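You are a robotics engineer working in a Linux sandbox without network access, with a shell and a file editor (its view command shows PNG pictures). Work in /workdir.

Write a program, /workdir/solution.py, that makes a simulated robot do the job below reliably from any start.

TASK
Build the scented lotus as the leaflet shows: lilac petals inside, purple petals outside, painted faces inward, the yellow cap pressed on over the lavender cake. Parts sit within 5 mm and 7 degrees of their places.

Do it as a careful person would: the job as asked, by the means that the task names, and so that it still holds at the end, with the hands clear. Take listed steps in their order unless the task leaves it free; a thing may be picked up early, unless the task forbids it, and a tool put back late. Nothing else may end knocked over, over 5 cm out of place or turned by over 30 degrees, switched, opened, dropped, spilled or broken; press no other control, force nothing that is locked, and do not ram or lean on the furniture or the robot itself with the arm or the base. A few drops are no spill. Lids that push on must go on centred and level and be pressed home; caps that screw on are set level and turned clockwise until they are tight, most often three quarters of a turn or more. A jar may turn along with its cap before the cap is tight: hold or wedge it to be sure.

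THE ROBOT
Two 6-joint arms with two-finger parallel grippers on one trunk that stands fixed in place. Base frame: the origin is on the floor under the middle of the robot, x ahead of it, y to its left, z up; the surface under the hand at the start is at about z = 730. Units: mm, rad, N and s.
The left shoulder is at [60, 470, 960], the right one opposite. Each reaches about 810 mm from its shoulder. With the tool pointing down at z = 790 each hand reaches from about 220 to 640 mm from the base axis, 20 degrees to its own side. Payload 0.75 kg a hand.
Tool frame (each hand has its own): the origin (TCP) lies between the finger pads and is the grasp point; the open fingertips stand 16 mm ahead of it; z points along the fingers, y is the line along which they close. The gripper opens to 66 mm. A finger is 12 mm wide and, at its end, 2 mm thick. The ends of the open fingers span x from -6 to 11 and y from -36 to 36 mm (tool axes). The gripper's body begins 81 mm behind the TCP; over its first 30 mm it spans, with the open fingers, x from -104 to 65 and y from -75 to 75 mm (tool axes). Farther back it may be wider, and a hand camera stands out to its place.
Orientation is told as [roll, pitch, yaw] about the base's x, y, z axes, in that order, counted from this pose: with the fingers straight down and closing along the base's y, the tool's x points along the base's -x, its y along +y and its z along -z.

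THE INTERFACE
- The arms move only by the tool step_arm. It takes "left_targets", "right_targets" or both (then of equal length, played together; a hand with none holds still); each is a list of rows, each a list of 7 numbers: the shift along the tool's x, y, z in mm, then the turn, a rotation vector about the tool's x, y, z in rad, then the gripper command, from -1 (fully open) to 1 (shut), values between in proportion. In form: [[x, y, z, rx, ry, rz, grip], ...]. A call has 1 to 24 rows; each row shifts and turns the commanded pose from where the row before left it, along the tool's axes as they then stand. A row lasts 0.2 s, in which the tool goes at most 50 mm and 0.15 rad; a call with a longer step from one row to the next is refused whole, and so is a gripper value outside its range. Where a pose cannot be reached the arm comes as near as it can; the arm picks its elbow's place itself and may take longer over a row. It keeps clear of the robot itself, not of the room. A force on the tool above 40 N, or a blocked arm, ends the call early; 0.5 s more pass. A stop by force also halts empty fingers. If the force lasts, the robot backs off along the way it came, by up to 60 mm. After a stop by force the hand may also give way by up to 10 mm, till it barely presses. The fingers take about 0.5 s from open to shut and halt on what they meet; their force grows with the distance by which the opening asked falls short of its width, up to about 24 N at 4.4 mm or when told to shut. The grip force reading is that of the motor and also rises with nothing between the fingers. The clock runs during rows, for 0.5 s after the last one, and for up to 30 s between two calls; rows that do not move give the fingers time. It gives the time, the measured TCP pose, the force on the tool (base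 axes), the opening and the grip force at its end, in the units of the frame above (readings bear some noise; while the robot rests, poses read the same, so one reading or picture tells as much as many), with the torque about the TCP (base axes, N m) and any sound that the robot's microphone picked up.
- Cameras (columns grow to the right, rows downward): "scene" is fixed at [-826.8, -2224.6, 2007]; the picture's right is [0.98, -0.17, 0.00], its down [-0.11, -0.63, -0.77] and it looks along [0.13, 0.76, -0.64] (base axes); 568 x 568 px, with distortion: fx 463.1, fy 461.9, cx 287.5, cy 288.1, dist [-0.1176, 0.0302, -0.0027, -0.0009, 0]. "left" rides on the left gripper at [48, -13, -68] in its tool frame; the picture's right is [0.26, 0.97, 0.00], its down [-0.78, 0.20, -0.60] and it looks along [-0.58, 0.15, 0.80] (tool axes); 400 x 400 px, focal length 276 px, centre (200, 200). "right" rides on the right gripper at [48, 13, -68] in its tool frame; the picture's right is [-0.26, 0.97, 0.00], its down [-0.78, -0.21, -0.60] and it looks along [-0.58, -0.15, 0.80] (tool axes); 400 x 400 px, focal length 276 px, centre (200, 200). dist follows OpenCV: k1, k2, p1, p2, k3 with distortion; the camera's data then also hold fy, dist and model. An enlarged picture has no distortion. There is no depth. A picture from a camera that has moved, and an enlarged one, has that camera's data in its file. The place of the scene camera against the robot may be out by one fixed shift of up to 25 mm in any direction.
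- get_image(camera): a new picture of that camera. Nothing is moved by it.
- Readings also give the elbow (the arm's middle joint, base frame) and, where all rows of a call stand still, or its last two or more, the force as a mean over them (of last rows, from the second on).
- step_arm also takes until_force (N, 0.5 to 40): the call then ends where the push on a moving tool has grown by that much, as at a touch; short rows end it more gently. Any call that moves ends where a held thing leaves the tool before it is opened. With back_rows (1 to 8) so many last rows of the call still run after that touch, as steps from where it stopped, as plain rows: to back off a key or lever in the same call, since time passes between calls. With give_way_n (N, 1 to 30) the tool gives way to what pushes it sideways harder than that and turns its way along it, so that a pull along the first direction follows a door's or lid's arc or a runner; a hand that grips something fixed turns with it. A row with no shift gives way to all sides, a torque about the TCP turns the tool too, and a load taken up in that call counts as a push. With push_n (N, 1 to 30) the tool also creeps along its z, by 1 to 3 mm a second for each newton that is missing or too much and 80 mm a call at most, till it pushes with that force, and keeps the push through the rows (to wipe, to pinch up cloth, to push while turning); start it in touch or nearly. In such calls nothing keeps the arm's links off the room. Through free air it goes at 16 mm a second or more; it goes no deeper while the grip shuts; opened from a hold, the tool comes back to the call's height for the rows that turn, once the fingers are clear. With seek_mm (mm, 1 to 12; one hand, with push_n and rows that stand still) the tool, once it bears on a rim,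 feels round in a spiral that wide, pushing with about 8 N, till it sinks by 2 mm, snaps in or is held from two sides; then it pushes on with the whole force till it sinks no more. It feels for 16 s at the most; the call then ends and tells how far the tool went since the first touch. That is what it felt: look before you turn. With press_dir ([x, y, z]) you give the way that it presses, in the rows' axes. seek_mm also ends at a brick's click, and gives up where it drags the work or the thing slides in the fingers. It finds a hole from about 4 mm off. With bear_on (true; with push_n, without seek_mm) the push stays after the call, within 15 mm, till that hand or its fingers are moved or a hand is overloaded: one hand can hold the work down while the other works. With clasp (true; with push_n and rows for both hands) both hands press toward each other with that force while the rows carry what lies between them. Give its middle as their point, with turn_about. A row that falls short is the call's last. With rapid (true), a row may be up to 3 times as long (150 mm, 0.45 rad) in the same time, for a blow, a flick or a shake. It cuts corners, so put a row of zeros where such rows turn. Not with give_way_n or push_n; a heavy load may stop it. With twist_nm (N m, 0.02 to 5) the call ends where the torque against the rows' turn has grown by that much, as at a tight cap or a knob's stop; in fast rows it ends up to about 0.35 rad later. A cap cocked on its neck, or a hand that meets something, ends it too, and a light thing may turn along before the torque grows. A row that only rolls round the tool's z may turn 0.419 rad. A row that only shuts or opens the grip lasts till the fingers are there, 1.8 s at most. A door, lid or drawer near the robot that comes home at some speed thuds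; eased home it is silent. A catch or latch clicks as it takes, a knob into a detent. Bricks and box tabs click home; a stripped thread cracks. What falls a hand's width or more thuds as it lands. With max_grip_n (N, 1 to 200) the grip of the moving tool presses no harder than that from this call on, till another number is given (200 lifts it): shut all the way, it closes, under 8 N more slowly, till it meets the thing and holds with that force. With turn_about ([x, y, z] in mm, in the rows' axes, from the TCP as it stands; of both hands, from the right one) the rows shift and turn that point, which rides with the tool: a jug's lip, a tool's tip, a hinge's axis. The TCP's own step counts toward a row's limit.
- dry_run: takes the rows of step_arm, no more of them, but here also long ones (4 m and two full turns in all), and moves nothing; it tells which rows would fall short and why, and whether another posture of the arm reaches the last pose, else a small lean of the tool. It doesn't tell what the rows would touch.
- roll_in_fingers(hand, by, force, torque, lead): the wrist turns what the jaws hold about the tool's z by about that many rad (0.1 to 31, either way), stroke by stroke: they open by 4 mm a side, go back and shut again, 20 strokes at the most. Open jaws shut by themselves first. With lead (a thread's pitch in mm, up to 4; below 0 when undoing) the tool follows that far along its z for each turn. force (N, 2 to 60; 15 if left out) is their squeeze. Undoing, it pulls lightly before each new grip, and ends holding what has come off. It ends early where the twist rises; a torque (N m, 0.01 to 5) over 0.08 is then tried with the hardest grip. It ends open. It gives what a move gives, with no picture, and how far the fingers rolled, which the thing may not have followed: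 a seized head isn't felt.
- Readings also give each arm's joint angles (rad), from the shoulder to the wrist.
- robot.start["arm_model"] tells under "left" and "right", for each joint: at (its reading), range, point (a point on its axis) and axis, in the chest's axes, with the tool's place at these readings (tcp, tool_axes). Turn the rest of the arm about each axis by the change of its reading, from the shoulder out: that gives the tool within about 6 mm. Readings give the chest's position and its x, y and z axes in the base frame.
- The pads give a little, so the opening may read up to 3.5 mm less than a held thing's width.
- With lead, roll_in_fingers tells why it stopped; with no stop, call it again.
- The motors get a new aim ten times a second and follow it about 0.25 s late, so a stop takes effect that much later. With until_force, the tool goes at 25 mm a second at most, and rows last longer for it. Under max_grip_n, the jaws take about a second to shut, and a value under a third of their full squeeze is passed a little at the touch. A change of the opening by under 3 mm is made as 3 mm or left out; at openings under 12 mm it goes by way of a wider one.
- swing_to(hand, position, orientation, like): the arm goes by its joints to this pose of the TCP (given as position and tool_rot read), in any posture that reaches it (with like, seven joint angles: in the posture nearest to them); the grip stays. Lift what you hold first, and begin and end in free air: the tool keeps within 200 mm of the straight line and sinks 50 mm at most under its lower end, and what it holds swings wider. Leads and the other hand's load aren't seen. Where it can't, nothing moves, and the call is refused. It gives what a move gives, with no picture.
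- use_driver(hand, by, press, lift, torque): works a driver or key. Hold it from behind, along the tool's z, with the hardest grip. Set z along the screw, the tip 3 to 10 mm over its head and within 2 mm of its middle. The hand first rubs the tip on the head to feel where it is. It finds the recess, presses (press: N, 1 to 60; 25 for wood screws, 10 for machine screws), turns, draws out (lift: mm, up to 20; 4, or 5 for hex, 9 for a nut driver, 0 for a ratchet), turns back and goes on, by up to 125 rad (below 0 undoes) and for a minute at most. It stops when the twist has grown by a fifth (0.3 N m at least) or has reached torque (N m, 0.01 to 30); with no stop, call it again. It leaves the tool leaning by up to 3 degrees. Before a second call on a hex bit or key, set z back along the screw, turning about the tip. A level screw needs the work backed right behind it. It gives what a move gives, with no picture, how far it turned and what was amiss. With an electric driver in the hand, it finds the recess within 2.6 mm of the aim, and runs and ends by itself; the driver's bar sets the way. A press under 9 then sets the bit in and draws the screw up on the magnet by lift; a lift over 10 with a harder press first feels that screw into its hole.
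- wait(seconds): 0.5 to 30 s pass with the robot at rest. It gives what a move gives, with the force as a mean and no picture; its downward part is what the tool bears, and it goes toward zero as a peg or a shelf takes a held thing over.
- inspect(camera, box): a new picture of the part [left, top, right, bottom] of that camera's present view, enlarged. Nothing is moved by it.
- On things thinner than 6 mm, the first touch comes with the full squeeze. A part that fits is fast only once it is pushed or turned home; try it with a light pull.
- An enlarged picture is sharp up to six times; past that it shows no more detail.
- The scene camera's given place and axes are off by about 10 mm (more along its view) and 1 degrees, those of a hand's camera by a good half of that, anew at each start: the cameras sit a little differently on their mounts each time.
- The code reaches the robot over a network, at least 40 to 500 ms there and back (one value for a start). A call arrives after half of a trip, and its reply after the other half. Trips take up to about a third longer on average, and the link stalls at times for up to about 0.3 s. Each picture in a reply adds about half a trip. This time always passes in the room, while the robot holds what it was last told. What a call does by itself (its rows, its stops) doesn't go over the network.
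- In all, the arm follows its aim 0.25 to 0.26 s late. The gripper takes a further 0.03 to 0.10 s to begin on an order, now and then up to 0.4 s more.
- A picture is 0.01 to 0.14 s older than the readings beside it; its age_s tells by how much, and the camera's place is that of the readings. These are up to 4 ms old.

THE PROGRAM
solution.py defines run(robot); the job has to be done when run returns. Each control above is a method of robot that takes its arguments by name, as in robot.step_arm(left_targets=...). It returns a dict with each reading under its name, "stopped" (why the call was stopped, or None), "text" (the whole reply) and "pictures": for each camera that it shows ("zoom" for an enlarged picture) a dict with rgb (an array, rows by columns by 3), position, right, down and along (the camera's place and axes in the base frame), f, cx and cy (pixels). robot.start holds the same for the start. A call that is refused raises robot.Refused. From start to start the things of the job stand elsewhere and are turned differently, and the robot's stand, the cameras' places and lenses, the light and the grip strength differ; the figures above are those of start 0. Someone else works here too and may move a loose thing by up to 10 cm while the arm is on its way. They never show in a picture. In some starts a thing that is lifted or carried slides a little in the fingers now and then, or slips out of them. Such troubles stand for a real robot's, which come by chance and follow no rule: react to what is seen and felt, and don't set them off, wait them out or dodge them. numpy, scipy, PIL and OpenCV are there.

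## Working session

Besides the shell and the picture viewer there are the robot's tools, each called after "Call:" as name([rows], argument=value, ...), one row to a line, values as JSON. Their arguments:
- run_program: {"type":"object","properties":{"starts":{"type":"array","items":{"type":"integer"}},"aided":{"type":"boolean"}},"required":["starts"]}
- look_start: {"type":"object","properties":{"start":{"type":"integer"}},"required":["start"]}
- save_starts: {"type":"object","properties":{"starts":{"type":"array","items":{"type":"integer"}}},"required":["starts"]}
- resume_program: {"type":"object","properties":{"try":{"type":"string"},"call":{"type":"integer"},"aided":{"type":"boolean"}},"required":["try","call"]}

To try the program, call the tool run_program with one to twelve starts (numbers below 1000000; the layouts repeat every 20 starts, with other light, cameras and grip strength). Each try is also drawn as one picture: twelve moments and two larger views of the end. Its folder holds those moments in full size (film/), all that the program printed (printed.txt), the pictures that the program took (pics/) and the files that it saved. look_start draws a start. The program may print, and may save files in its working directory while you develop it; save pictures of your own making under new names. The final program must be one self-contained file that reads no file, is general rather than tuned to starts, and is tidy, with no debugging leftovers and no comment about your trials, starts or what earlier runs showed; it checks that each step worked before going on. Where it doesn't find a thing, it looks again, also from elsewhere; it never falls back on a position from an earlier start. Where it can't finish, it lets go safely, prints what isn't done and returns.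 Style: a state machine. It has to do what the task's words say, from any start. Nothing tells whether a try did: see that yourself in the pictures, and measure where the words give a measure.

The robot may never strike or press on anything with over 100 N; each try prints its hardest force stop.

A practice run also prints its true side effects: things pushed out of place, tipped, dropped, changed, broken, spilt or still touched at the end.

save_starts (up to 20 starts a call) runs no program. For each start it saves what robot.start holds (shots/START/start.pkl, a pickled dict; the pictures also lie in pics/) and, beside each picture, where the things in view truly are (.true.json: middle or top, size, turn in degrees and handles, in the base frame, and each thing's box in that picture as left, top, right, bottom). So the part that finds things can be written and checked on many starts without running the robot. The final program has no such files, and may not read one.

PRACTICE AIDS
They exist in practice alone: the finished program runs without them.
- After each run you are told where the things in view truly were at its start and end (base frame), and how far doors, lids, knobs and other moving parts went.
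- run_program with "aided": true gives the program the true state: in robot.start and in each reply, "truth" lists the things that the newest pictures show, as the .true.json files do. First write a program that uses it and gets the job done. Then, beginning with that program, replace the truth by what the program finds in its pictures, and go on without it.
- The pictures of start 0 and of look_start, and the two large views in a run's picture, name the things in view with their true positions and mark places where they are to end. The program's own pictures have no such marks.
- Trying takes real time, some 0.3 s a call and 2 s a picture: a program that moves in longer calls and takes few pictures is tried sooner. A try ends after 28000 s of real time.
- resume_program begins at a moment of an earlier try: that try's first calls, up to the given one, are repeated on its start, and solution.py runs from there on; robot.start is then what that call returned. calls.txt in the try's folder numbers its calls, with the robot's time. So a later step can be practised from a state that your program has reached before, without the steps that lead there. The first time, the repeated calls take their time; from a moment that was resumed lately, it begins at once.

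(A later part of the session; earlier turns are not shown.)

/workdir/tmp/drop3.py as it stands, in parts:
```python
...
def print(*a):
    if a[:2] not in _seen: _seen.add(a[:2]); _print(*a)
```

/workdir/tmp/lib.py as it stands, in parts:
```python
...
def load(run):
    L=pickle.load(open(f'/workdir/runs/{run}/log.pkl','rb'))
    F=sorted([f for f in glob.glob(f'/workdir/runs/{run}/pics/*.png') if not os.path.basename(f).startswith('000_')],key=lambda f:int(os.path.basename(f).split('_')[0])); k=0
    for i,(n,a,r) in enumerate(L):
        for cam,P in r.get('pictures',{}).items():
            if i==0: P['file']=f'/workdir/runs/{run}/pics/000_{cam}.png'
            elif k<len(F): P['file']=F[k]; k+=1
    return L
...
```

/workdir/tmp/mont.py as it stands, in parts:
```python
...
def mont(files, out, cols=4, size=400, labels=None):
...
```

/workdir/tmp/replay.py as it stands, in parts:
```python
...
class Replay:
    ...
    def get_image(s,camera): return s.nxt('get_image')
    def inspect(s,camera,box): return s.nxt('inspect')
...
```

Call:
run_program(starts=[292,293,294,295,296,297,298,299,317,309,306,303], aided=false)

```text
start 292: the program ran to its end; ended at 1413 s after 662 calls; force stops 0; side effects: none; picture: runs/060_start292/film.png
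truly, at the start (base frame, mm): scent cup middle [485.0, 452.0, 749.0], turned 17.0 degrees; lavender cake middle [498.0, 228.0, 754.0], turned -152.0 degrees; lilac petal middle [308.0, 255.0, 810.0], turned -90.0 degrees; lilac petal middle [368.0, 292.0, 810.0], turned -90.0 degrees; lilac petal middle [428.0, 329.0, 810.0], turned -90.0 degrees; lilac petal middle [488.0, 366.0, 810.0], turned -90.0 degrees; lilac petal middle [548.0, 403.0, 810.0], turned -90.0 degrees; purple petal middle [301.0, -195.0, 825.0], turned -90.0 degrees; purple petal middle [361.0, -232.0, 825.0], turned -90.0 degrees; purple petal middle [421.0, -269.0, 825.0], turned -90.0 degrees; purple petal middle [481.0, -306.0, 825.0], turned -90.0 degrees; purple petal middle [541.0, -343.0, 825.0], turned -90.0 degrees; flower heart cap middle [449.0, -197.0, 754.0], turned 68.0 degrees; lotus base middle [465.0, 30.0, 764.0], turned -90.0 degrees; grey craft board middle [430.0, 30.0, 744.0], turned -90.0 degrees
truly, at the end (base frame, mm): scent cup middle [466.0, 22.0, 776.0], turned -81.0 degrees; lilac petal middle [421.0, 54.0, 833.0], turned 54.0 degrees; lilac petal middle [422.0, -10.0, 833.0], turned 126.0 degrees; lilac petal middle [483.0, -30.0, 833.0], turned -162.0 degrees; lilac petal middle [521.0, 22.0, 833.0], turned -90.0 degrees; lilac petal middle [483.0, 74.0, 833.0], turned -18.0 degrees; purple petal middle [352.0, 22.0, 835.0], turned 90.0 degrees; purple petal middle [431.0, 130.0, 835.0], turned 18.0 degrees; purple petal middle [558.0, 89.0, 835.0], turned -54.0 degrees; purple petal middle [558.0, -44.0, 835.0], turned -126.0 degrees; purple petal middle [431.0, -86.0, 835.0], turned 162.0 degrees; flower heart cap middle [466.0, 22.0, 798.0], turned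 -72.0 degrees
The lotus is built.

start 293: the program ran to its end; ended at 1490 s after 684 calls; force stops 0; side effects: none; picture: runs/060_start293/film.png
truly, at the start (base frame, mm): scent cup middle [522.0, 252.0, 752.0], turned 53.0 degrees; lavender cake middle [304.0, -32.0, 754.0], turned -174.0 degrees; lilac petal middle [308.0, 255.0, 810.0], turned -90.0 degrees; lilac petal middle [368.0, 292.0, 810.0], turned -90.0 degrees; lilac petal middle [428.0, 329.0, 810.0], turned -90.0 degrees; lilac petal middle [488.0, 366.0, 810.0], turned -90.0 degrees; lilac petal middle [548.0, 403.0, 810.0], turned -90.0 degrees; purple petal middle [301.0, -195.0, 825.0], turned -90.0 degrees; purple petal middle [361.0, -232.0, 825.0], turned -90.0 degrees; purple petal middle [421.0, -269.0, 825.0], turned -90.0 degrees; purple petal middle [481.0, -306.0, 825.0], turned -90.0 degrees; purple petal middle [541.0, -343.0, 825.0], turned -90.0 degrees; flower heart cap middle [403.0, -139.0, 754.0], turned 105.0 degrees; lotus base middle [465.0, 30.0, 764.0], turned -90.0 degrees; grey craft board middle [430.0, 30.0, 744.0], turned -90.0 degrees
truly, at the end (base frame, mm): scent cup middle [465.0, 23.0, 776.0], turned -69.0 degrees; lilac petal middle [420.0, 55.0, 833.0], turned 54.0 degrees; lilac petal middle [420.0, -9.0, 833.0], turned 126.0 degrees; lilac petal middle [482.0, -29.0, 833.0], turned -162.0 degrees; lilac petal middle [519.0, 23.0, 833.0], turned -90.0 degrees; lilac petal middle [481.0, 75.0, 833.0], turned -18.0 degrees; purple petal middle [351.0, 22.0, 835.0], turned 90.0 degrees; purple petal middle [429.0, 131.0, 835.0], turned 18.0 degrees; purple petal middle [556.0, 90.0, 835.0], turned -54.0 degrees; purple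 petal middle [557.0, -43.0, 835.0], turned -126.0 degrees; purple petal middle [430.0, -85.0, 835.0], turned 162.0 degrees; flower heart cap middle [465.0, 23.0, 798.0], turned -45.0 degrees
Setback: the scent cup is not where it was
The lotus is built.

start 294: the program ran to its end; ended at 1535 s after 777 calls; force stops 0; side effects: none; picture: runs/060_start294/film.png
truly, at the start (base frame, mm): scent cup middle [525.0, 261.0, 752.0], turned 78.0 degrees; lavender cake middle [730.0, 375.0, 745.0], turned 96.0 degrees; lilac petal middle [408.0, 255.0, 810.0], turned -90.0 degrees; lilac petal middle [468.0, 292.0, 810.0], turned -90.0 degrees; lilac petal middle [528.0, 329.0, 810.0], turned -90.0 degrees; lilac petal middle [588.0, 366.0, 810.0], turned -90.0 degrees; lilac petal middle [648.0, 403.0, 810.0], turned -90.0 degrees; purple petal middle [401.0, -195.0, 825.0], turned -90.0 degrees; purple petal middle [461.0, -232.0, 825.0], turned -90.0 degrees; purple petal middle [521.0, -269.0, 825.0], turned -90.0 degrees; purple petal middle [581.0, -306.0, 825.0], turned -90.0 degrees; purple petal middle [641.0, -343.0, 825.0], turned -90.0 degrees; flower heart cap middle [589.0, -140.0, 754.0], turned -51.0 degrees; lotus base middle [565.0, 30.0, 764.0], turned -90.0 degrees; grey craft board middle [530.0, 30.0, 744.0], turned -90.0 degrees
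truly, at the end (base frame, mm): scent cup middle [565.0, 24.0, 776.0], turned -84.0 degrees; lilac petal middle [520.0, -8.0, 833.0], turned 126.0 degrees; lilac petal middle [582.0, -28.0, 833.0], turned -162.0 degrees; lilac petal middle [619.0, 24.0, 833.0], turned -90.0 degrees; lilac petal middle [582.0, 76.0, 833.0], turned -18.0 degrees; lilac petal middle [520.0, 55.0, 833.0], turned 54.0 degrees; purple petal middle [451.0, 23.0, 835.0], turned 90.0 degrees; purple petal middle [529.0, 131.0, 835.0], turned 18.0 degrees; purple petal middle [656.0, 91.0, 835.0], turned -54.0 degrees; purple petal middle [657.0, -42.0, 835.0], turned -126.0 degrees; purple petal middle [531.0, -85.0, 835.0], turned 162.0 degrees; flower heart cap middle [565.0, 24.0, 798.0], turned 21.0 degrees
The lotus is built.

start 295: the program ran to its end; ended at 1457 s after 658 calls; force stops 0; side effects: none; picture: runs/060_start295/film.png
truly, at the start (base frame, mm): scent cup middle [581.0, 316.0, 752.0], turned -86.0 degrees; lilac petal middle [308.0, 255.0, 810.0], turned -90.0 degrees; lilac petal middle [368.0, 292.0, 810.0], turned -90.0 degrees; lilac petal middle [428.0, 329.0, 810.0], turned -90.0 degrees; lilac petal middle [488.0, 366.0, 810.0], turned -90.0 degrees; lilac petal middle [548.0, 403.0, 810.0], turned -90.0 degrees; purple petal middle [301.0, -195.0, 825.0], turned -90.0 degrees; purple petal middle [361.0, -232.0, 825.0], turned -90.0 degrees; purple petal middle [421.0, -269.0, 825.0], turned -90.0 degrees; purple petal middle [481.0, -306.0, 825.0], turned -90.0 degrees; purple petal middle [541.0, -343.0, 825.0], turned -90.0 degrees; flower heart cap middle [477.0, -169.0, 754.0], turned -175.0 degrees; lotus base middle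 [465.0, 30.0, 764.0], turned -90.0 degrees; grey craft board middle [430.0, 30.0, 744.0], turned -90.0 degrees
truly, at the end (base frame, mm): scent cup middle [461.0, 26.0, 776.0], turned 158.0 degrees; lilac petal middle [417.0, 58.0, 833.0], turned 55.0 degrees; lilac petal middle [418.0, -7.0, 833.0], turned 127.0 degrees; lilac petal middle [480.0, -25.0, 833.0], turned -161.0 degrees; lilac petal middle [517.0, 27.0, 833.0], turned -89.0 degrees; lilac petal middle [478.0, 79.0, 833.0], turned -17.0 degrees; purple petal middle [348.0, 24.0, 835.0], turned 91.0 degrees; purple petal middle [425.0, 134.0, 835.0], turned 19.0 degrees; purple petal middle [552.0, 95.0, 835.0], turned -53.0 degrees; purple petal middle [555.0, -38.0, 835.0], turned -125.0 degrees; purple petal middle [429.0, -82.0, 835.0], turned 163.0 degrees; flower heart cap middle [461.0, 26.0, 798.0], turned 78.0 degrees
The lotus is built.

start 296: the program ran to its end; ended at 1567 s after 797 calls; force stops 0; side effects: none; picture: runs/060_start296/film.png
truly, at the start (base frame, mm): scent cup middle [353.0, -134.0, 752.0], turned 170.0 degrees; lavender cake middle [539.0, 278.0, 754.0], turned -149.0 degrees; lilac petal middle [308.0, 255.0, 810.0], turned -90.0 degrees; lilac petal middle [368.0, 292.0, 810.0], turned -90.0 degrees; lilac petal middle [428.0, 329.0, 810.0], turned -90.0 degrees; purple petal middle [301.0, -195.0, 825.0], turned -90.0 degrees; purple petal middle [361.0, -232.0, 825.0], turned -90.0 degrees; purple petal middle [421.0, -269.0, 825.0], turned -90.0 degrees; purple petal middle [481.0, -306.0, 825.0], turned -90.0 degrees; purple petal middle [541.0, -343.0, 825.0], turned -90.0 degrees; flower heart cap middle [362.0, -347.0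, 754.0], turned 93.0 degrees; lotus base middle [465.0, 30.0, 764.0], turned -90.0 degrees; grey craft board middle [430.0, 30.0, 744.0], turned -90.0 degrees
truly, at the end (base frame, mm): scent cup middle [464.0, 24.0, 776.0], turned -150.0 degrees; lilac petal middle [420.0, 57.0, 833.0], turned 54.0 degrees; lilac petal middle [419.0, -8.0, 833.0], turned 126.0 degrees; lilac petal middle [481.0, -28.0, 833.0], turned -162.0 degrees; lilac petal middle [519.0, 24.0, 833.0], turned -90.0 degrees; lilac petal middle [481.0, 76.0, 833.0], turned -18.0 degrees; purple petal middle [350.0, 24.0, 835.0], turned 90.0 degrees; purple petal middle [429.0, 132.0, 835.0], turned 18.0 degrees; purple petal middle [556.0, 91.0, 835.0], turned -54.0 degrees; purple petal middle [556.0, -43.0, 835.0], turned -126.0 degrees; purple petal middle [429.0, -84.0, 835.0], turned 162.0 degrees; flower heart cap middle [464.0, 24.0, 798.0], turned 34.0 degrees
Setback: the scent cup is not where it was
The lotus is built.

start 297: the program ran to its end; ended at 1677 s after 797 calls; force stops 0; side effects: none; picture: runs/060_start297/film.png
truly, at the start (base frame, mm): scent cup middle [455.0, 505.0, 752.0], turned 65.0 degrees; lavender cake middle [588.0, 440.0, 754.0], turned -130.0 degrees; lilac petal middle [358.0, 355.0, 810.0], turned -90.0 degrees; lilac petal middle [418.0, 392.0, 810.0], turned -90.0 degrees; lilac petal middle [478.0, 429.0, 810.0], turned -90.0 degrees; lilac petal middle [538.0, 466.0, 810.0], turned -90.0 degrees; lilac petal middle [598.0, 503.0, 810.0], turned -90.0 degrees; purple petal middle [351.0, -95.0, 825.0], turned -90.0 degrees; purple petal middle [411.0, -132.0, 825.0], turned -90.0 degrees; purple petal middle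 [471.0, -169.0, 825.0], turned -90.0 degrees; purple petal middle [531.0, -206.0, 825.0], turned -90.0 degrees; purple petal middle [591.0, -243.0, 825.0], turned -90.0 degrees; flower heart cap middle [313.0, -8.0, 754.0], turned -107.0 degrees; grey craft board middle [480.0, 130.0, 744.0], turned -90.0 degrees; lotus base middle [515.0, 130.0, 764.0], turned -90.0 degrees
truly, at the end (base frame, mm): scent cup middle [513.0, 125.0, 776.0], turned 177.0 degrees; lilac petal middle [469.0, 157.0, 833.0], turned 54.0 degrees; lilac petal middle [469.0, 92.0, 833.0], turned 126.0 degrees; lilac petal middle [531.0, 73.0, 833.0], turned -162.0 degrees; lilac petal middle [568.0, 125.0, 833.0], turned -90.0 degrees; lilac petal middle [530.0, 177.0, 833.0], turned -18.0 degrees; purple petal middle [400.0, 124.0, 835.0], turned 90.0 degrees; purple petal middle [478.0, 233.0, 835.0], turned 18.0 degrees; purple petal middle [605.0, 192.0, 835.0], turned -54.0 degrees; purple petal middle [605.0, 58.0, 836.0], turned -126.0 degrees; purple petal middle [479.0, 16.0, 835.0], turned 162.0 degrees; flower heart cap middle [513.0, 125.0, 798.0], turned -46.0 degrees
The lotus is built.

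start 298: the program ran to its end; ended at 1461 s after 646 calls; force stops 0; side effects: none; picture: runs/060_start298/film.png
truly, at the start (base frame, mm): scent cup middle [362.0, 400.0, 752.0], turned 72.0 degrees; lavender cake middle [556.0, 298.0, 754.0], turned -143.0 degrees; lilac petal middle [308.0, 255.0, 810.0], turned -90.0 degrees; lilac petal middle [368.0, 292.0, 810.0], turned -90.0 degrees; lilac petal middle [428.0, 329.0, 810.0], turned -90.0 degrees; lilac petal middle [488.0, 366.0, 810.0], turned -90.0 degrees; lilac petal middle [548.0, 403.0, 810.0], turned -90.0 degrees; purple petal middle [301.0, -195.0, 825.0], turned -90.0 degrees; purple petal middle [361.0, -232.0, 825.0], turned -90.0 degrees; purple petal middle [421.0, -269.0, 825.0], turned -90.0 degrees; purple petal middle [481.0, -306.0, 825.0], turned -90.0 degrees; purple petal middle [541.0, -343.0, 825.0], turned -90.0 degrees; flower heart cap middle [371.0, -134.0, 754.0], turned -21.0 degrees; lotus base middle [465.0, 30.0, 764.0], turned -90.0 degrees; grey craft board middle [430.0, 30.0, 744.0], turned -90.0 degrees; scented lotus leaflet middle [756.0, -53.0, 863.0], turned -91.0 degrees
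truly, at the end (base frame, mm): scent cup middle [461.0, 22.0, 776.0], turned 180.0 degrees; lilac petal middle [417.0, 53.0, 833.0], turned 54.0 degrees; lilac petal middle [417.0, -11.0, 833.0], turned 126.0 degrees; lilac petal middle [478.0, -31.0, 833.0], turned -162.0 degrees; lilac petal middle [516.0, 21.0, 833.0], turned -90.0 degrees; lilac petal middle [478.0, 73.0, 833.0], turned -18.0 degrees; purple petal middle [348.0, 21.0, 835.0], turned 90.0 degrees; purple petal middle [426.0, 129.0, 835.0], turned 18.0 degrees; purple petal middle [553.0, 88.0, 835.0], turned -54.0 degrees; purple petal middle [553.0, -45.0, 835.0], turned -126.0 degrees; purple petal middle [427.0, -87.0, 835.0], turned 162.0 degrees; flower heart cap middle [461.0, 22.0, 798.0], turned 138.0 degrees
The lotus is built.

start 299: the program ran to its end; ended at 1325 s after 670 calls; force stops 0; side effects: none; picture: runs/060_start299/film.png
truly, at the start (base frame, mm): scent cup middle [517.0, 263.0, 752.0], turned -179.0 degrees; lilac petal middle [308.0, 255.0, 810.0], turned -90.0 degrees; lilac petal middle [368.0, 292.0, 810.0], turned -90.0 degrees; lilac petal middle [428.0, 329.0, 810.0], turned -90.0 degrees; lilac petal middle [488.0, 366.0, 810.0], turned -90.0 degrees; lilac petal middle [548.0, 403.0, 810.0], turned -90.0 degrees; purple petal middle [301.0, -195.0, 825.0], turned -90.0 degrees; purple petal middle [361.0, -232.0, 825.0], turned -90.0 degrees; purple petal middle [421.0, -269.0, 825.0], turned -90.0 degrees; purple petal middle [481.0, -306.0, 825.0], turned -90.0 degrees; purple petal middle [541.0, -343.0, 825.0], turned -90.0 degrees; flower heart cap middle [563.0, -192.0, 754.0], turned -102.0 degrees; lotus base middle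 [465.0, 30.0, 764.0], turned -90.0 degrees; grey craft board middle [430.0, 30.0, 744.0], turned -90.0 degrees; scented lotus leaflet middle [747.0, 10.0, 863.0], turned -84.0 degrees
truly, at the end (base frame, mm): scent cup middle [465.0, 22.0, 776.0], turned 46.0 degrees; lilac petal middle [420.0, 54.0, 833.0], turned 54.0 degrees; lilac petal middle [420.0, -10.0, 833.0], turned 126.0 degrees; lilac petal middle [482.0, -30.0, 833.0], turned -162.0 degrees; lilac petal middle [519.0, 22.0, 833.0], turned -90.0 degrees; lilac petal middle [481.0, 74.0, 833.0], turned -18.0 degrees; purple petal middle [351.0, 21.0, 835.0], turned 90.0 degrees; purple petal middle [429.0, 130.0, 835.0], turned 18.0 degrees; purple petal middle [557.0, 88.0, 835.0], turned -54.0 degrees; purple petal middle [557.0, -45.0, 835.0], turned -126.0 degrees; purple petal middle [430.0, -86.0, 835.0], turned 162.0 degrees; flower heart cap middle [465.0, 22.0, 798.0], turned -109.0 degrees
The lotus is built.

start 317: the program ran to its end; ended at 1833 s after 830 calls; force stops 0; side effects: none; picture: runs/060_start317/film.png
truly, at the start (base frame, mm): scent cup middle [455.0, 505.0, 752.0], turned 65.0 degrees; lavender cake middle [588.0, 440.0, 754.0], turned -130.0 degrees; lilac petal middle [358.0, 355.0, 810.0], turned -90.0 degrees; lilac petal middle [418.0, 392.0, 810.0], turned -90.0 degrees; lilac petal middle [478.0, 429.0, 810.0], turned -90.0 degrees; lilac petal middle [537.0, 466.0, 810.0], turned -90.0 degrees; lilac petal middle [598.0, 503.0, 810.0], turned -90.0 degrees; purple petal middle [351.0, -95.0, 825.0], turned -90.0 degrees; purple petal middle [411.0, -132.0, 825.0], turned -90.0 degrees; purple petal middle [471.0, -169.0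, 825.0], turned -90.0 degrees; purple petal middle [531.0, -206.0, 825.0], turned -90.0 degrees; purple petal middle [591.0, -243.0, 825.0], turned -90.0 degrees; flower heart cap middle [313.0, -8.0, 754.0], turned -107.0 degrees; grey craft board middle [480.0, 130.0, 744.0], turned -90.0 degrees; lotus base middle [515.0, 130.0, 764.0], turned -90.0 degrees
truly, at the end (base frame, mm): scent cup middle [515.0, 114.0, 776.0], turned 177.0 degrees; lilac petal middle [470.0, 147.0, 833.0], turned 54.0 degrees; lilac petal middle [471.0, 82.0, 833.0], turned 126.0 degrees; lilac petal middle [532.0, 63.0, 833.0], turned -162.0 degrees; lilac petal middle [570.0, 115.0, 833.0], turned -90.0 degrees; lilac petal middle [532.0, 167.0, 833.0], turned -18.0 degrees; purple petal middle [401.0, 114.0, 835.0], turned 90.0 degrees; purple petal middle [479.0, 223.0, 835.0], turned 18.0 degrees; purple petal middle [607.0, 182.0, 835.0], turned -54.0 degrees; purple petal middle [607.0, 48.0, 835.0], turned -126.0 degrees; purple petal middle [480.0, 6.0, 835.0], turned 162.0 degrees; flower heart cap middle [515.0, 114.0, 798.0], turned -47.0 degrees
Setback: the purple petal does not show in the hand
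The lotus is built.

start 309: the program ran to its end; ended at 1463 s after 735 calls; force stops 0; side effects: none; picture: runs/060_start309/film.png
truly, at the start (base frame, mm): scent cup middle [399.0, 386.0, 752.0], turned 84.0 degrees; lavender cake middle [495.0, 474.0, 745.0], turned -6.0 degrees; lilac petal middle [358.0, 255.0, 810.0], turned -90.0 degrees; lilac petal middle [418.0, 292.0, 810.0], turned -90.0 degrees; lilac petal middle [478.0, 329.0, 810.0], turned -90.0 degrees; lilac petal middle [538.0, 366.0, 810.0], turned -90.0 degrees; lilac petal middle [598.0, 403.0, 810.0], turned -90.0 degrees; purple petal middle [351.0, -195.0, 825.0], turned -90.0 degrees; purple petal middle [411.0, -232.0, 825.0], turned -90.0 degrees; purple petal middle [471.0, -269.0, 825.0], turned -90.0 degrees; purple petal middle [531.0, -306.0, 825.0], turned -90.0 degrees; purple petal middle [591.0, -343.0, 825.0], turned -90.0 degrees; flower heart cap middle [450.0, -136.0, 754.0], turned 36.0 degrees; grey craft board middle [480.0, 30.0, 744.0], turned -90.0 degrees; lotus base middle [515.0, 30.0, 764.0], turned -90.0 degrees
truly, at the end (base frame, mm): scent cup middle [514.0, 22.0, 776.0], turned 116.0 degrees; lilac petal middle [469.0, 54.0, 833.0], turned 54.0 degrees; lilac petal middle [469.0, -10.0, 833.0], turned 126.0 degrees; lilac petal middle [530.0, -30.0, 833.0], turned -162.0 degrees; lilac petal middle [568.0, 22.0, 833.0], turned -90.0 degrees; lilac petal middle [530.0, 74.0, 833.0], turned -18.0 degrees; purple petal middle [400.0, 21.0, 835.0], turned 90.0 degrees; purple petal middle [477.0, 130.0, 835.0], turned 18.0 degrees; purple petal middle [605.0, 90.0, 835.0], turned -54.0 degrees; purple petal middle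 [606.0, -44.0, 835.0], turned -126.0 degrees; purple petal middle [479.0, -86.0, 835.0], turned 162.0 degrees; flower heart cap middle [514.0, 22.0, 798.0], turned 170.0 degrees
Setback: the yellow cap is not where it was
Setback: the purple petal does not show in the hand
The lotus is built.

start 306: the program ran to its end; ended at 1295 s after 657 calls; force stops 0; side effects: none; picture: runs/060_start306/film.png
truly, at the start (base frame, mm): scent cup middle [518.0, 260.0, 752.0], turned -35.0 degrees; lavender cake middle [654.0, 215.0, 754.0], turned -48.0 degrees; lilac petal middle [408.0, 255.0, 810.0], turned -90.0 degrees; lilac petal middle [468.0, 292.0, 810.0], turned -90.0 degrees; lilac petal middle [528.0, 329.0, 810.0], turned -90.0 degrees; lilac petal middle [588.0, 366.0, 810.0], turned -90.0 degrees; lilac petal middle [648.0, 403.0, 810.0], turned -90.0 degrees; purple petal middle [401.0, -195.0, 825.0], turned -90.0 degrees; purple petal middle [461.0, -232.0, 825.0], turned -90.0 degrees; purple petal middle [521.0, -269.0, 825.0], turned -90.0 degrees; purple petal middle [641.0, -343.0, 825.0], turned -90.0 degrees; flower heart cap middle [562.0, 186.0, 754.0], turned -30.0 degrees; grey craft board middle [530.0, 30.0, 744.0], turned -90.0 degrees; lotus base middle [565.0, 30.0, 764.0], turned -90.0 degrees
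truly, at the end (base frame, mm): scent cup middle [567.0, 25.0, 776.0], turned 145.0 degrees; lilac petal middle [522.0, 58.0, 833.0], turned 54.0 degrees; lilac petal middle [522.0, -7.0, 833.0], turned 126.0 degrees; lilac petal middle [583.0, -27.0, 833.0], turned -162.0 degrees; lilac petal middle [621.0, 24.0, 833.0], turned -90.0 degrees; lilac petal middle [584.0, 77.0, 833.0], turned -18.0 degrees; purple petal middle [453.0, 26.0, 835.0], turned 90.0 degrees; purple petal middle [533.0, 134.0, 835.0], turned 18.0 degrees; purple petal middle [659.0, 92.0, 835.0], turned -54.0 degrees; purple petal middle [658.0, -42.0, 835.0], turned -126.0 degrees; purple petal middle [531.0, -83.0, 835.0], turned 162.0 degrees; flower heart cap middle [567.0, 25.0, 798.0], turned 19.0 degrees
The lotus is built.

start 303: the program ran to its end; ended at 1424 s after 664 calls; force stops 0; side effects: none; picture: runs/060_start303/film.png
truly, at the start (base frame, mm): scent cup middle [288.0, 85.0, 752.0], turned 139.0 degrees; lavender cake middle [363.0, 182.0, 754.0], turned 166.0 degrees; lilac petal middle [308.0, 255.0, 810.0], turned -90.0 degrees; lilac petal middle [368.0, 292.0, 810.0], turned -90.0 degrees; lilac petal middle [428.0, 329.0, 810.0], turned -90.0 degrees; lilac petal middle [488.0, 366.0, 810.0], turned -90.0 degrees; lilac petal middle [548.0, 403.0, 810.0], turned -90.0 degrees; purple petal middle [301.0, -195.0, 825.0], turned -90.0 degrees; purple petal middle [361.0, -232.0, 825.0], turned -90.0 degrees; purple petal middle [421.0, -269.0, 825.0], turned -90.0 degrees; purple petal middle [481.0, -306.0, 825.0], turned -90.0 degrees; purple petal middle [541.0, -343.0, 825.0], turned -90.0 degrees; flower heart cap middle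 [575.0, -206.0, 754.0], turned -27.0 degrees; lotus base middle [465.0, 30.0, 764.0], turned -90.0 degrees; grey craft board middle [430.0, 30.0, 744.0], turned -90.0 degrees
truly, at the end (base frame, mm): scent cup middle [461.0, 23.0, 776.0], turned 17.0 degrees; lilac petal middle [417.0, 55.0, 833.0], turned 54.0 degrees; lilac petal middle [417.0, -10.0, 833.0], turned 126.0 degrees; lilac petal middle [478.0, -30.0, 833.0], turned -162.0 degrees; lilac petal middle [516.0, 23.0, 833.0], turned -90.0 degrees; lilac petal middle [478.0, 75.0, 833.0], turned -18.0 degrees; purple petal middle [348.0, 22.0, 835.0], turned 90.0 degrees; purple petal middle [426.0, 131.0, 835.0], turned 18.0 degrees; purple petal middle [553.0, 90.0, 835.0], turned -54.0 degrees; purple petal middle [553.0, -44.0, 835.0], turned -126.0 degrees; purple petal middle [427.0, -86.0, 835.0], turned 162.0 degrees; flower heart cap middle [461.0, 23.0, 798.0], turned 23.0 degrees
Setback: the left arm was stopped: stopped in row 6 (left hand): the arm was blocked; the commanded pose is now the mea
The lotus is built.
```

View /workdir/runs/059_start289/film.png

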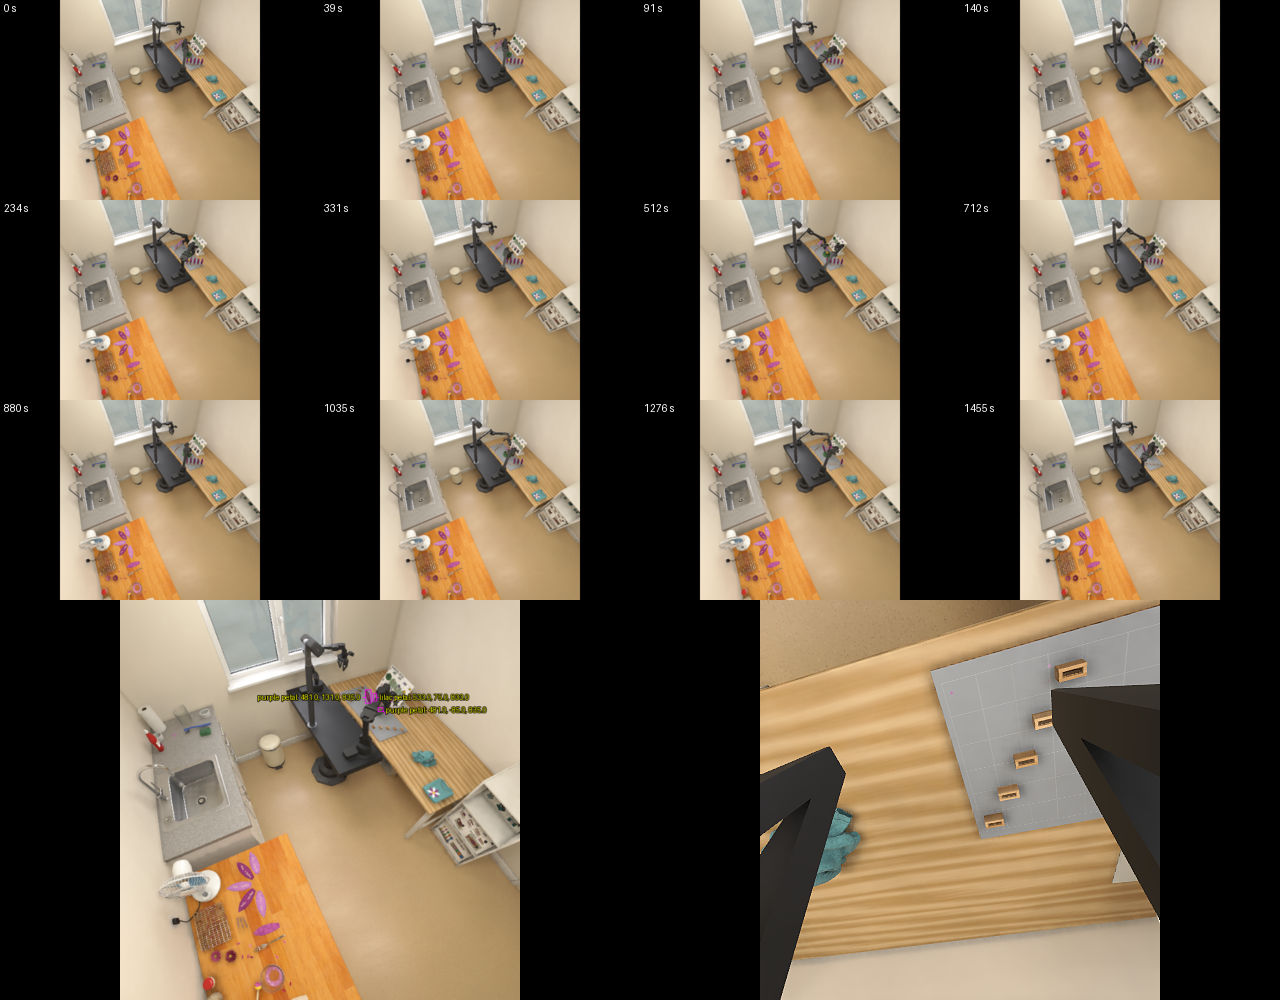

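```bash
cd /workdir && ls runs/060_start303 && cat runs/060_start303/printed.txt && head -70 runs/060_start303/calls.txt && grep -vn "step_arm$\|get_image$\|inspect$\|swing_to$" runs/060_start303/calls.txt | head; ls runs/060_start303/pics | head -30; cat tmp/mont.py
```

```text
calls.txt
film
film.png
pics
printed.txt
solution.py
Setback: the left arm was stopped: stopped in row 6 (left hand): the arm was blocked; the commanded pose is now the mea
The lotus is built.
1 0.8 s swing_to
2 1.1 s get_image
3 2.2 s swing_to
4 2.4 s get_image
5 5.4 s step_arm
6 5.6 s get_image
7 6.4 s inspect
8 12.3 s step_arm
9 14.0 s step_arm
10 14.2 s get_image
11 14.6 s inspect
12 20.0 s step_arm
13 20.1 s get_image
14 20.6 s inspect
15 26.4 s step_arm
16 29.7 s step_arm
17 32.2 s step_arm
18 32.5 s get_image
19 33.3 s inspect
20 38.7 s step_arm
21 38.9 s get_image
22 39.3 s inspect
23 43.8 s step_arm
24 44.0 s get_image
25 44.4 s inspect
26 48.7 s step_arm
27 49.7 s swing_to
28 51.9 s step_arm
29 52.1 s get_image
30 54.8 s step_arm
31 55.0 s get_image
32 59.0 s step_arm
33 59.2 s get_image
34 64.5 s step_arm
35 64.7 s get_image
36 67.8 s step_arm
37 68.8 s swing_to
38 71.4 s step_arm
39 71.6 s get_image
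40 74.3 s step_arm
41 74.6 s get_image
42 77.7 s step_arm
43 77.9 s get_image
44 82.8 s step_arm
45 83.0 s get_image
46 90.6 s step_arm
47 91.5 s swing_to
48 97.1 s step_arm
49 97.3 s get_image
50 97.6 s inspect
51 103.3 s step_arm
52 103.5 s get_image
53 103.8 s inspect
54 116.7 s swing_to
55 118.5 s step_arm
56 123.3 s step_arm
57 123.5 s get_image
58 123.8 s inspect
59 126.1 s step_arm
60 129.6 s step_arm
61 132.1 s step_arm
62 138.0 s step_arm
63 139.7 s step_arm
64 139.9 s get_image
65 140.2 s inspect
66 142.1 s step_arm
67 144.0 s step_arm
68 145.3 s step_arm
69 146.7 s step_arm
70 146.8 s get_image
000_left.json
000_left.png
000_right.json
000_right.png
000_scene.json
000_scene.png
002_left.json
002_left.png
004_right.json
004_right.png
007_left.json
007_left.png
008_zoom.json
008_zoom.png
012_left.json
012_left.png
013_zoom.json
013_zoom.png
016_left.json
016_left.png
017_zoom.json
017_zoom.png
023_right.json
023_right.png
024_zoom.json
024_zoom.png
027_right.json
027_right.png
028_zoom.json
028_zoom.png
import sys, numpy as np
from PIL import Image, ImageDraw
def mont(files, out, cols=4, size=400, labels=None):
    ims=[Image.open(f).convert('RGB') if isinstance(f,str) else Image.fromarray(f) for f in files]
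    rows=(len(ims)+cols-1)//cols
    M=Image.new('RGB',(cols*size,rows*size))
    for i,im in enumerate(ims):
        s=size/max(im.size)
        im=im.resize((int(im.size[0]*s),int(im.size[1]*s)),Image.LANCZOS)
        d=ImageDraw.Draw(im)
        lab=labels[i] if labels else (files[i][-34:] if isinstance(files[i],str) else str(i))
        d.text((3,3),lab,fill=(255,255,0))
        M.paste(im,((i%cols)*size,(i//cols)*size))
    M.save(out)
if __name__=='__main__':
    mont(sys.argv[4:],sys.argv[1],int(sys.argv[2]),int(sys.argv[3]))
```

```bash
cd /workdir && awk '{if($4=="swing_to" && p=="swing_to") print pl " | " $0; p=$4; pl=$0}' runs/060_start303/calls.txt; ls runs/060_start303/film; cat runs/060_start303/pics/007_left.json
```

```text
351 744.0 s swing_to | 352 744.9 s swing_to
00_0s.png
01_39s.png
02_91s.png
03_140s.png
04_228s.png
05_321s.png
06_509s.png
07_700s.png
08_862s.png
09_1008s.png
10_1242s.png
11_1424s.png
{"position": [383.9, 110.5, 1036.6], "right": [0.0827, 0.9585, -0.2726], "down": [0.8476, 0.0761, 0.5251], "along": [0.5241, -0.2745, -0.8061], "f": 275.8, "cx": 200.0, "cy": 200.0, "age_s": 0.031}
```

```bash
cd /workdir && sed -n 325,372p runs/060_start303/calls.txt | tr '\n' ';'; cat > tmp/fin.py <<'E'
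import glob,os,json,sys,numpy as np
sys.path.insert(0,'/workdir/tmp')
from mont import mont
def calls(run):
    C=[l.split() for l in open(f'/workdir/runs/{run}/calls.txt')]
    F=sorted([f for f in glob.glob(f'/workdir/runs/{run}/pics/*.png') if not os.path.basename(f).startswith('000_')],key=lambda f:int(os.path.basename(f).split('_')[0]))
    P=[c for c in C if c[3] in('get_image','inspect')]
    assert len(P)==len(F),(len(P),len(F))
    return C,{int(c[0]):f for c,f in zip(P,F)}
def showr(run,a,b,cols=4,size=400):
    C,F=calls(run); ks=[k for k in F if a<=k<=b]
    mont([F[k] for k in ks],'/workdir/tmp/m.png',cols,size,[f'{k} '+os.path.basename(F[k]) for k in ks])
    for k in ks: print(k,os.path.basename(F[k]),json.load(open(F[k][:-3]+'json'))['position'])
E
python3 -c "
exec(open('tmp/fin.py').read()); showr('060_start303',335,366)"
```

```text
325 687.0 s get_image;326 687.3 s inspect;327 692.2 s step_arm;328 693.1 s swing_to;329 697.7 s step_arm;330 697.9 s get_image;331 700.5 s step_arm;332 702.2 s step_arm;333 704.6 s step_arm;334 706.9 s step_arm;335 709.2 s step_arm;336 711.5 s step_arm;337 713.0 s step_arm;338 714.7 s step_arm;339 716.6 s step_arm;340 716.8 s get_image;341 722.0 s step_arm;342 722.9 s swing_to;343 724.7 s step_arm;344 729.7 s step_arm;345 729.9 s get_image;346 732.7 s step_arm;347 735.9 s step_arm;348 737.6 s step_arm;349 740.1 s step_arm;350 743.0 s step_arm;351 744.0 s swing_to;352 744.9 s swing_to;353 746.9 s step_arm;354 753.1 s step_arm;355 758.5 s step_arm;356 759.5 s swing_to;357 765.2 s step_arm;358 768.0 s step_arm;359 768.2 s get_image;360 768.5 s inspect;361 769.0 s inspect;362 771.0 s step_arm;363 771.2 s get_image;364 771.5 s inspect;365 771.9 s inspect;366 774.2 s step_arm;367 775.8 s step_arm;368 777.2 s step_arm;369 779.2 s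 step_arm;370 780.9 s step_arm;371 782.2 s step_arm;372 783.5 s step_arm;340 388_right.png [301.9, 43.5, 874.3]
345 393_left.png [579.6, 346.8, 972.5]
359 408_left.png [419.0, 138.3, 931.3]
360 409_zoom.png [419.0, 138.4, 931.2]
361 410_zoom.png [539.0, -103.2, 1034.0]
363 412_left.png [406.8, 143.7, 934.8]
364 413_zoom.png [406.7, 143.7, 934.8]
365 414_zoom.png [539.1, -102.8, 1034.2]
```

View /workdir/tmp/m.png

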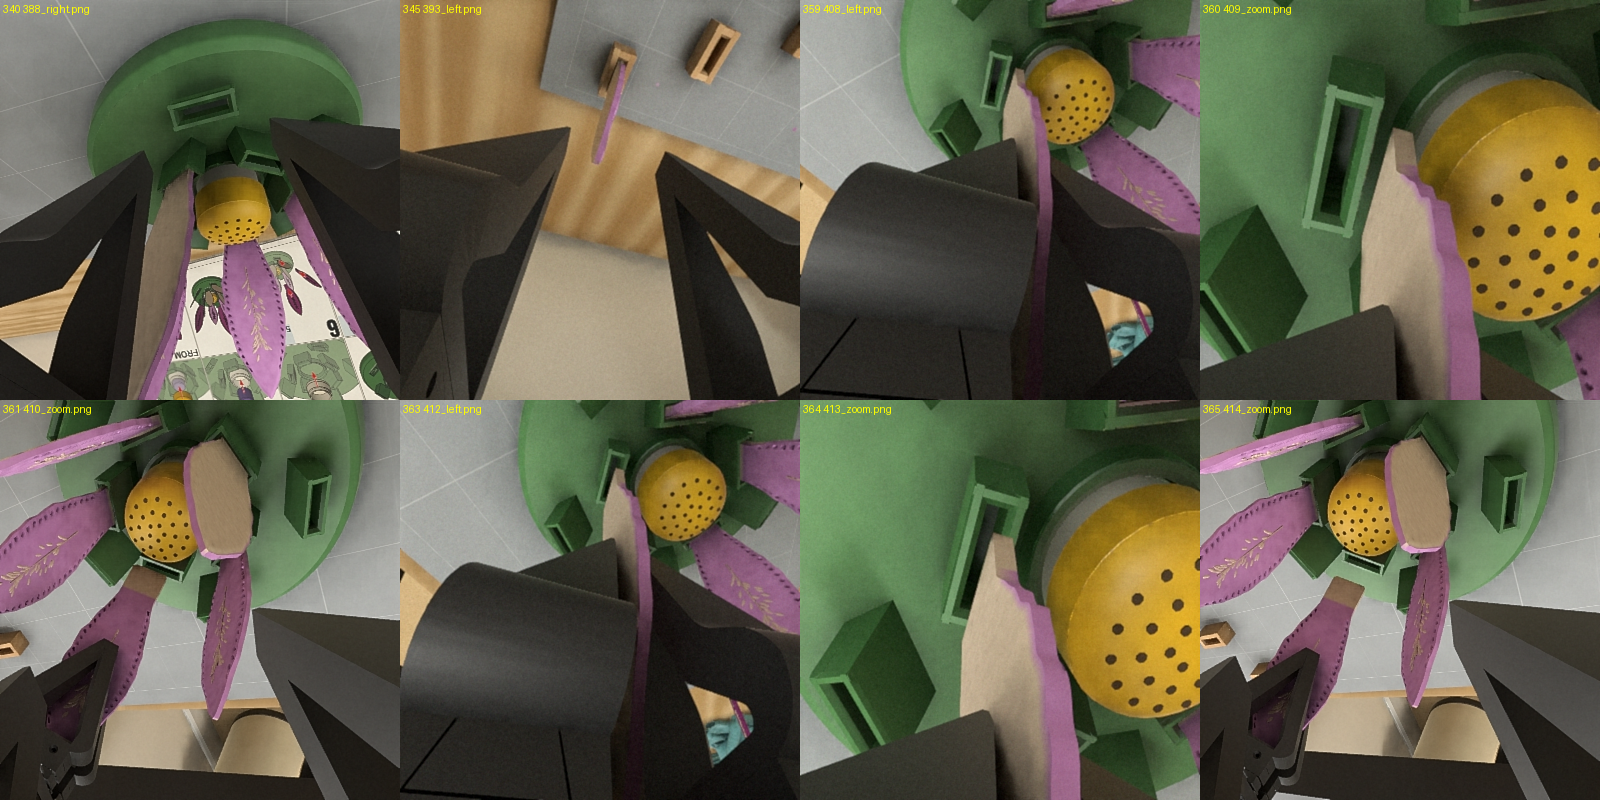

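```bash
cd /workdir && cp solution.py tmp/final_059.py && cat > solution.py <<'E'
def run(robot):
    print(robot.start["text"][:1200])
    robot.get_image(camera="left")
    robot.inspect(camera="left", box=[130, 0, 300, 170])
E
```

```text
(no output)
```

Call:
resume_program(try="060_start303", call=349)

```text
start 303: the program ran to its end; ended at 741 s after 2 calls; force stops 0; side effects: lotus inner4 is still touched; picture: runs/061_start303/film.png
truly, at the start (base frame, mm): scent cup middle [288.0, 85.0, 752.0], turned 139.0 degrees; lavender cake middle [363.0, 182.0, 754.0], turned 166.0 degrees; lilac petal middle [308.0, 255.0, 810.0], turned -90.0 degrees; lilac petal middle [368.0, 292.0, 810.0], turned -90.0 degrees; lilac petal middle [428.0, 329.0, 810.0], turned -90.0 degrees; lilac petal middle [488.0, 366.0, 810.0], turned -90.0 degrees; lilac petal middle [548.0, 403.0, 810.0], turned -90.0 degrees; purple petal middle [301.0, -195.0, 825.0], turned -90.0 degrees; purple petal middle [361.0, -232.0, 825.0], turned -90.0 degrees; purple petal middle [421.0, -269.0, 825.0], turned -90.0 degrees; purple petal middle [481.0, -306.0, 825.0], turned -90.0 degrees; purple petal middle [541.0, -343.0, 825.0], turned -90.0 degrees; flower heart cap middle [575.0, -206.0, 754.0], turned -27.0 degrees; lotus base middle [465.0, 30.0, 764.0], turned -90.0 degrees; grey craft board middle [430.0, 30.0, 744.0], turned -90.0 degrees
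truly, at the end (base frame, mm): lilac petal middle [409.0, 2.0, 833.0], turned 127.0 degrees; lilac petal middle [471.0, -17.0, 833.0], turned -161.0 degrees; lilac petal middle [508.0, 35.0, 833.0], turned -89.0 degrees; lilac petal middle [469.0, 87.0, 833.0], turned -17.0 degrees; lilac petal middle [539.0, 405.0, 819.0], turned -85.0 degrees; purple petal middle [296.0, -195.0, 825.0], turned -89.0 degrees; purple petal middle [356.0, -231.0, 825.0], turned -89.0 degrees; purple petal middle [416.0, -267.0, 825.0], turned -89.0 degrees; purple petal middle [477.0, -304.0, 825.0], turned -89.0 degrees; purple petal middle [537.0, -340.0, 825.0], turned -89.0 degrees; flower heart cap middle [452.0, 35.0, 798.0], turned 97.0 degrees; lotus base middle [453.0, 34.0, 764.0], turned -17.0 degrees; grey craft board middle [426.0, 32.0, 744.0], turned -89.0 degrees; scented lotus leaflet middle [768.0, 36.0, 863.0], turned -78.0 degrees
time: 740.1
left_position: [538.0, 408.3, 825.5]
left_tool_rot: [0.154, -0.039, 1.779]
left_wrist_force: [5.4, 0.1, -18.4]
left_torque: [0.01, -0.4, -0.27]
left_grip_width: 3.3
left_grasp_force: 30.3
left_joint angles: [0.122, 0.71, 0.0, 1.293, 0.016, 1.295, 1.897]
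left_elbow: [299.0, 440.9, 1147.9]
right_position: [268.1, -334.2, 1091.6]
right_tool_rot: [-0.034, 0.002, 0.07]
right_wrist_force: [2.3, 0.9, 0.7]
right_torque: [0.03, -0.08, 0.01]
right_grip_width: 45.9
right_grasp_force: 0.0
right_joint angles: [0.6, -0.349, 0.0, 1.822, -0.028, 1.686, 0.527]
right_elbow: [22.0, -495.9, 1262.0]
left joints allow a turn about the tool's z of: [4.887, -1.047]
chest position: [0.2, 0.3, 960.1]
chest axes: [[1.0, 0.0, -0.0002], [0.0, 1.0, -0.0002], [0.0002, 0.0002, 1.0]]
```

Call:
resume_program(try="060_start303", call=350)

```text
start 303: the program ran to its end; ended at 744 s after 2 calls; force stops 0; side effects: lotus inner4 is still touched; picture: runs/062_start303/film.png
truly, at the start (base frame, mm): scent cup middle [288.0, 85.0, 752.0], turned 139.0 degrees; lavender cake middle [363.0, 182.0, 754.0], turned 166.0 degrees; lilac petal middle [308.0, 255.0, 810.0], turned -90.0 degrees; lilac petal middle [368.0, 292.0, 810.0], turned -90.0 degrees; lilac petal middle [428.0, 329.0, 810.0], turned -90.0 degrees; lilac petal middle [488.0, 366.0, 810.0], turned -90.0 degrees; lilac petal middle [548.0, 403.0, 810.0], turned -90.0 degrees; purple petal middle [301.0, -195.0, 825.0], turned -90.0 degrees; purple petal middle [361.0, -232.0, 825.0], turned -90.0 degrees; purple petal middle [421.0, -269.0, 825.0], turned -90.0 degrees; purple petal middle [481.0, -306.0, 825.0], turned -90.0 degrees; purple petal middle [541.0, -343.0, 825.0], turned -90.0 degrees; flower heart cap middle [575.0, -206.0, 754.0], turned -27.0 degrees; lotus base middle [465.0, 30.0, 764.0], turned -90.0 degrees; grey craft board middle [430.0, 30.0, 744.0], turned -90.0 degrees
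truly, at the end (base frame, mm): lilac petal middle [402.0, 4.0, 833.0], turned 128.0 degrees; lilac petal middle [464.0, -14.0, 833.0], turned -160.0 degrees; lilac petal middle [500.0, 39.0, 833.0], turned -88.0 degrees; lilac petal middle [460.0, 90.0, 833.0], turned -16.0 degrees; lilac petal middle [525.0, 407.0, 849.0], turned -82.0 degrees; purple petal middle [292.0, -194.0, 825.0], turned -88.0 degrees; purple petal middle [353.0, -229.0, 825.0], turned -88.0 degrees; purple petal middle [414.0, -265.0, 825.0], turned -88.0 degrees; purple petal middle [475.0, -300.0, 825.0], turned -88.0 degrees; purple petal middle [536.0, -335.0, 825.0], turned -88.0 degrees; flower heart cap middle [445.0, 38.0, 798.0], turned 98.0 degrees; lotus base middle [445.0, 38.0, 764.0], turned -16.0 degrees; grey craft board middle [418.0, 35.0, 744.0], turned -88.0 degrees; scented lotus leaflet middle [768.0, 36.0, 863.0], turned -78.0 degrees
time: 743.0
left_position: [524.1, 408.4, 858.7]
left_tool_rot: [0.218, -0.056, 1.772]
left_wrist_force: [2.2, -0.8, 2.0]
left_torque: [0.0, 0.12, 0.0]
left_grip_width: 3.0
left_grasp_force: 30.3
left_joint angles: [0.124, 0.665, 0.0, 1.267, 0.019, 1.435, 1.895]
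left_elbow: [290.0, 440.9, 1158.9]
right_position: [268.1, -334.5, 1091.7]
right_tool_rot: [-0.034, 0.0, 0.068]
right_wrist_force: [0.9, -0.8, 0.9]
right_torque: [0.04, 0.02, 0.04]
right_grip_width: 45.9
right_grasp_force: 0.0
right_joint angles: [0.6, -0.349, 0.0, 1.822, -0.028, 1.688, 0.527]
right_elbow: [21.0, -495.9, 1262.0]
left joints allow a turn about the tool's z of: [4.887, -1.047]
chest position: [-0.0, 0.2, 960.1]
chest axes: [[1.0, 0.0, 0.0], [0.0, 1.0, 0.0], [0.0, 0.0, 1.0]]
stops so far: 1
stopped in row 6 (left hand): the arm was blocked; the commanded pose is now the measured one
```

```bash
cd /workdir && cat > solution.py <<'E'
def run(robot):
    print({k: v for k, v in robot.start.items() if k.startswith("left")})
E
```

```text
(no output)
```

Call:
resume_program(try="060_start303", call=348)

```text
start 303: the program ran to its end; ended at 738 s after 0 calls; force stops 0; side effects: lotus inner4 is still touched; picture: runs/063_start303/film.png
truly, at the start (base frame, mm): scent cup middle [288.0, 85.0, 752.0], turned 139.0 degrees; lavender cake middle [363.0, 182.0, 754.0], turned 166.0 degrees; lilac petal middle [308.0, 255.0, 810.0], turned -90.0 degrees; lilac petal middle [368.0, 292.0, 810.0], turned -90.0 degrees; lilac petal middle [428.0, 329.0, 810.0], turned -90.0 degrees; lilac petal middle [488.0, 366.0, 810.0], turned -90.0 degrees; lilac petal middle [548.0, 403.0, 810.0], turned -90.0 degrees; purple petal middle [301.0, -195.0, 825.0], turned -90.0 degrees; purple petal middle [361.0, -232.0, 825.0], turned -90.0 degrees; purple petal middle [421.0, -269.0, 825.0], turned -90.0 degrees; purple petal middle [481.0, -306.0, 825.0], turned -90.0 degrees; purple petal middle [541.0, -343.0, 825.0], turned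 -90.0 degrees; flower heart cap middle [575.0, -206.0, 754.0], turned -27.0 degrees; lotus base middle [465.0, 30.0, 764.0], turned -90.0 degrees; grey craft board middle [430.0, 30.0, 744.0], turned -90.0 degrees
truly, at the end (base frame, mm): lilac petal middle [413.0, 0.0, 833.0], turned 126.0 degrees; lilac petal middle [475.0, -20.0, 833.0], turned -162.0 degrees; lilac petal middle [513.0, 32.0, 833.0], turned -90.0 degrees; lilac petal middle [474.0, 85.0, 833.0], turned -18.0 degrees; lilac petal middle [545.0, 403.0, 810.0], turned -86.0 degrees; purple petal middle [298.0, -195.0, 825.0], turned -90.0 degrees; purple petal middle [358.0, -232.0, 825.0], turned -90.0 degrees; purple petal middle [418.0, -269.0, 825.0], turned -90.0 degrees; purple petal middle [478.0, -306.0, 825.0], turned -90.0 degrees; purple petal middle [538.0, -343.0, 825.0], turned -90.0 degrees; flower heart cap middle [457.0, 32.0, 798.0], turned 96.0 degrees; lotus base middle [458.0, 32.0, 764.0], turned -18.0 degrees; grey craft board middle [430.0, 30.0, 744.0], turned -90.0 degrees; scented lotus leaflet middle [768.0, 36.0, 863.0], turned -78.0 degrees
{'left_position': [544.0, 406.9, 817.6], 'left_tool_rot': [0.107, -0.028, 1.803], 'left_wrist_force': [-1.9, 0.4, 1.8], 'left_mean force': [-1.0, 0.33, 1.74], 'left_torque': [0.0, -0.12, -0.3], 'left_grip_width': 3.6, 'left_grasp_force': 29.6, 'left_joint angles': [0.126, 0.71, 0.0, 1.318, 0.012, 1.223, 1.923], 'left_elbow': [299.1, 440.1, 1148.8], "left joints allow a turn about the tool's z of": [4.887, -1.047]}
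```

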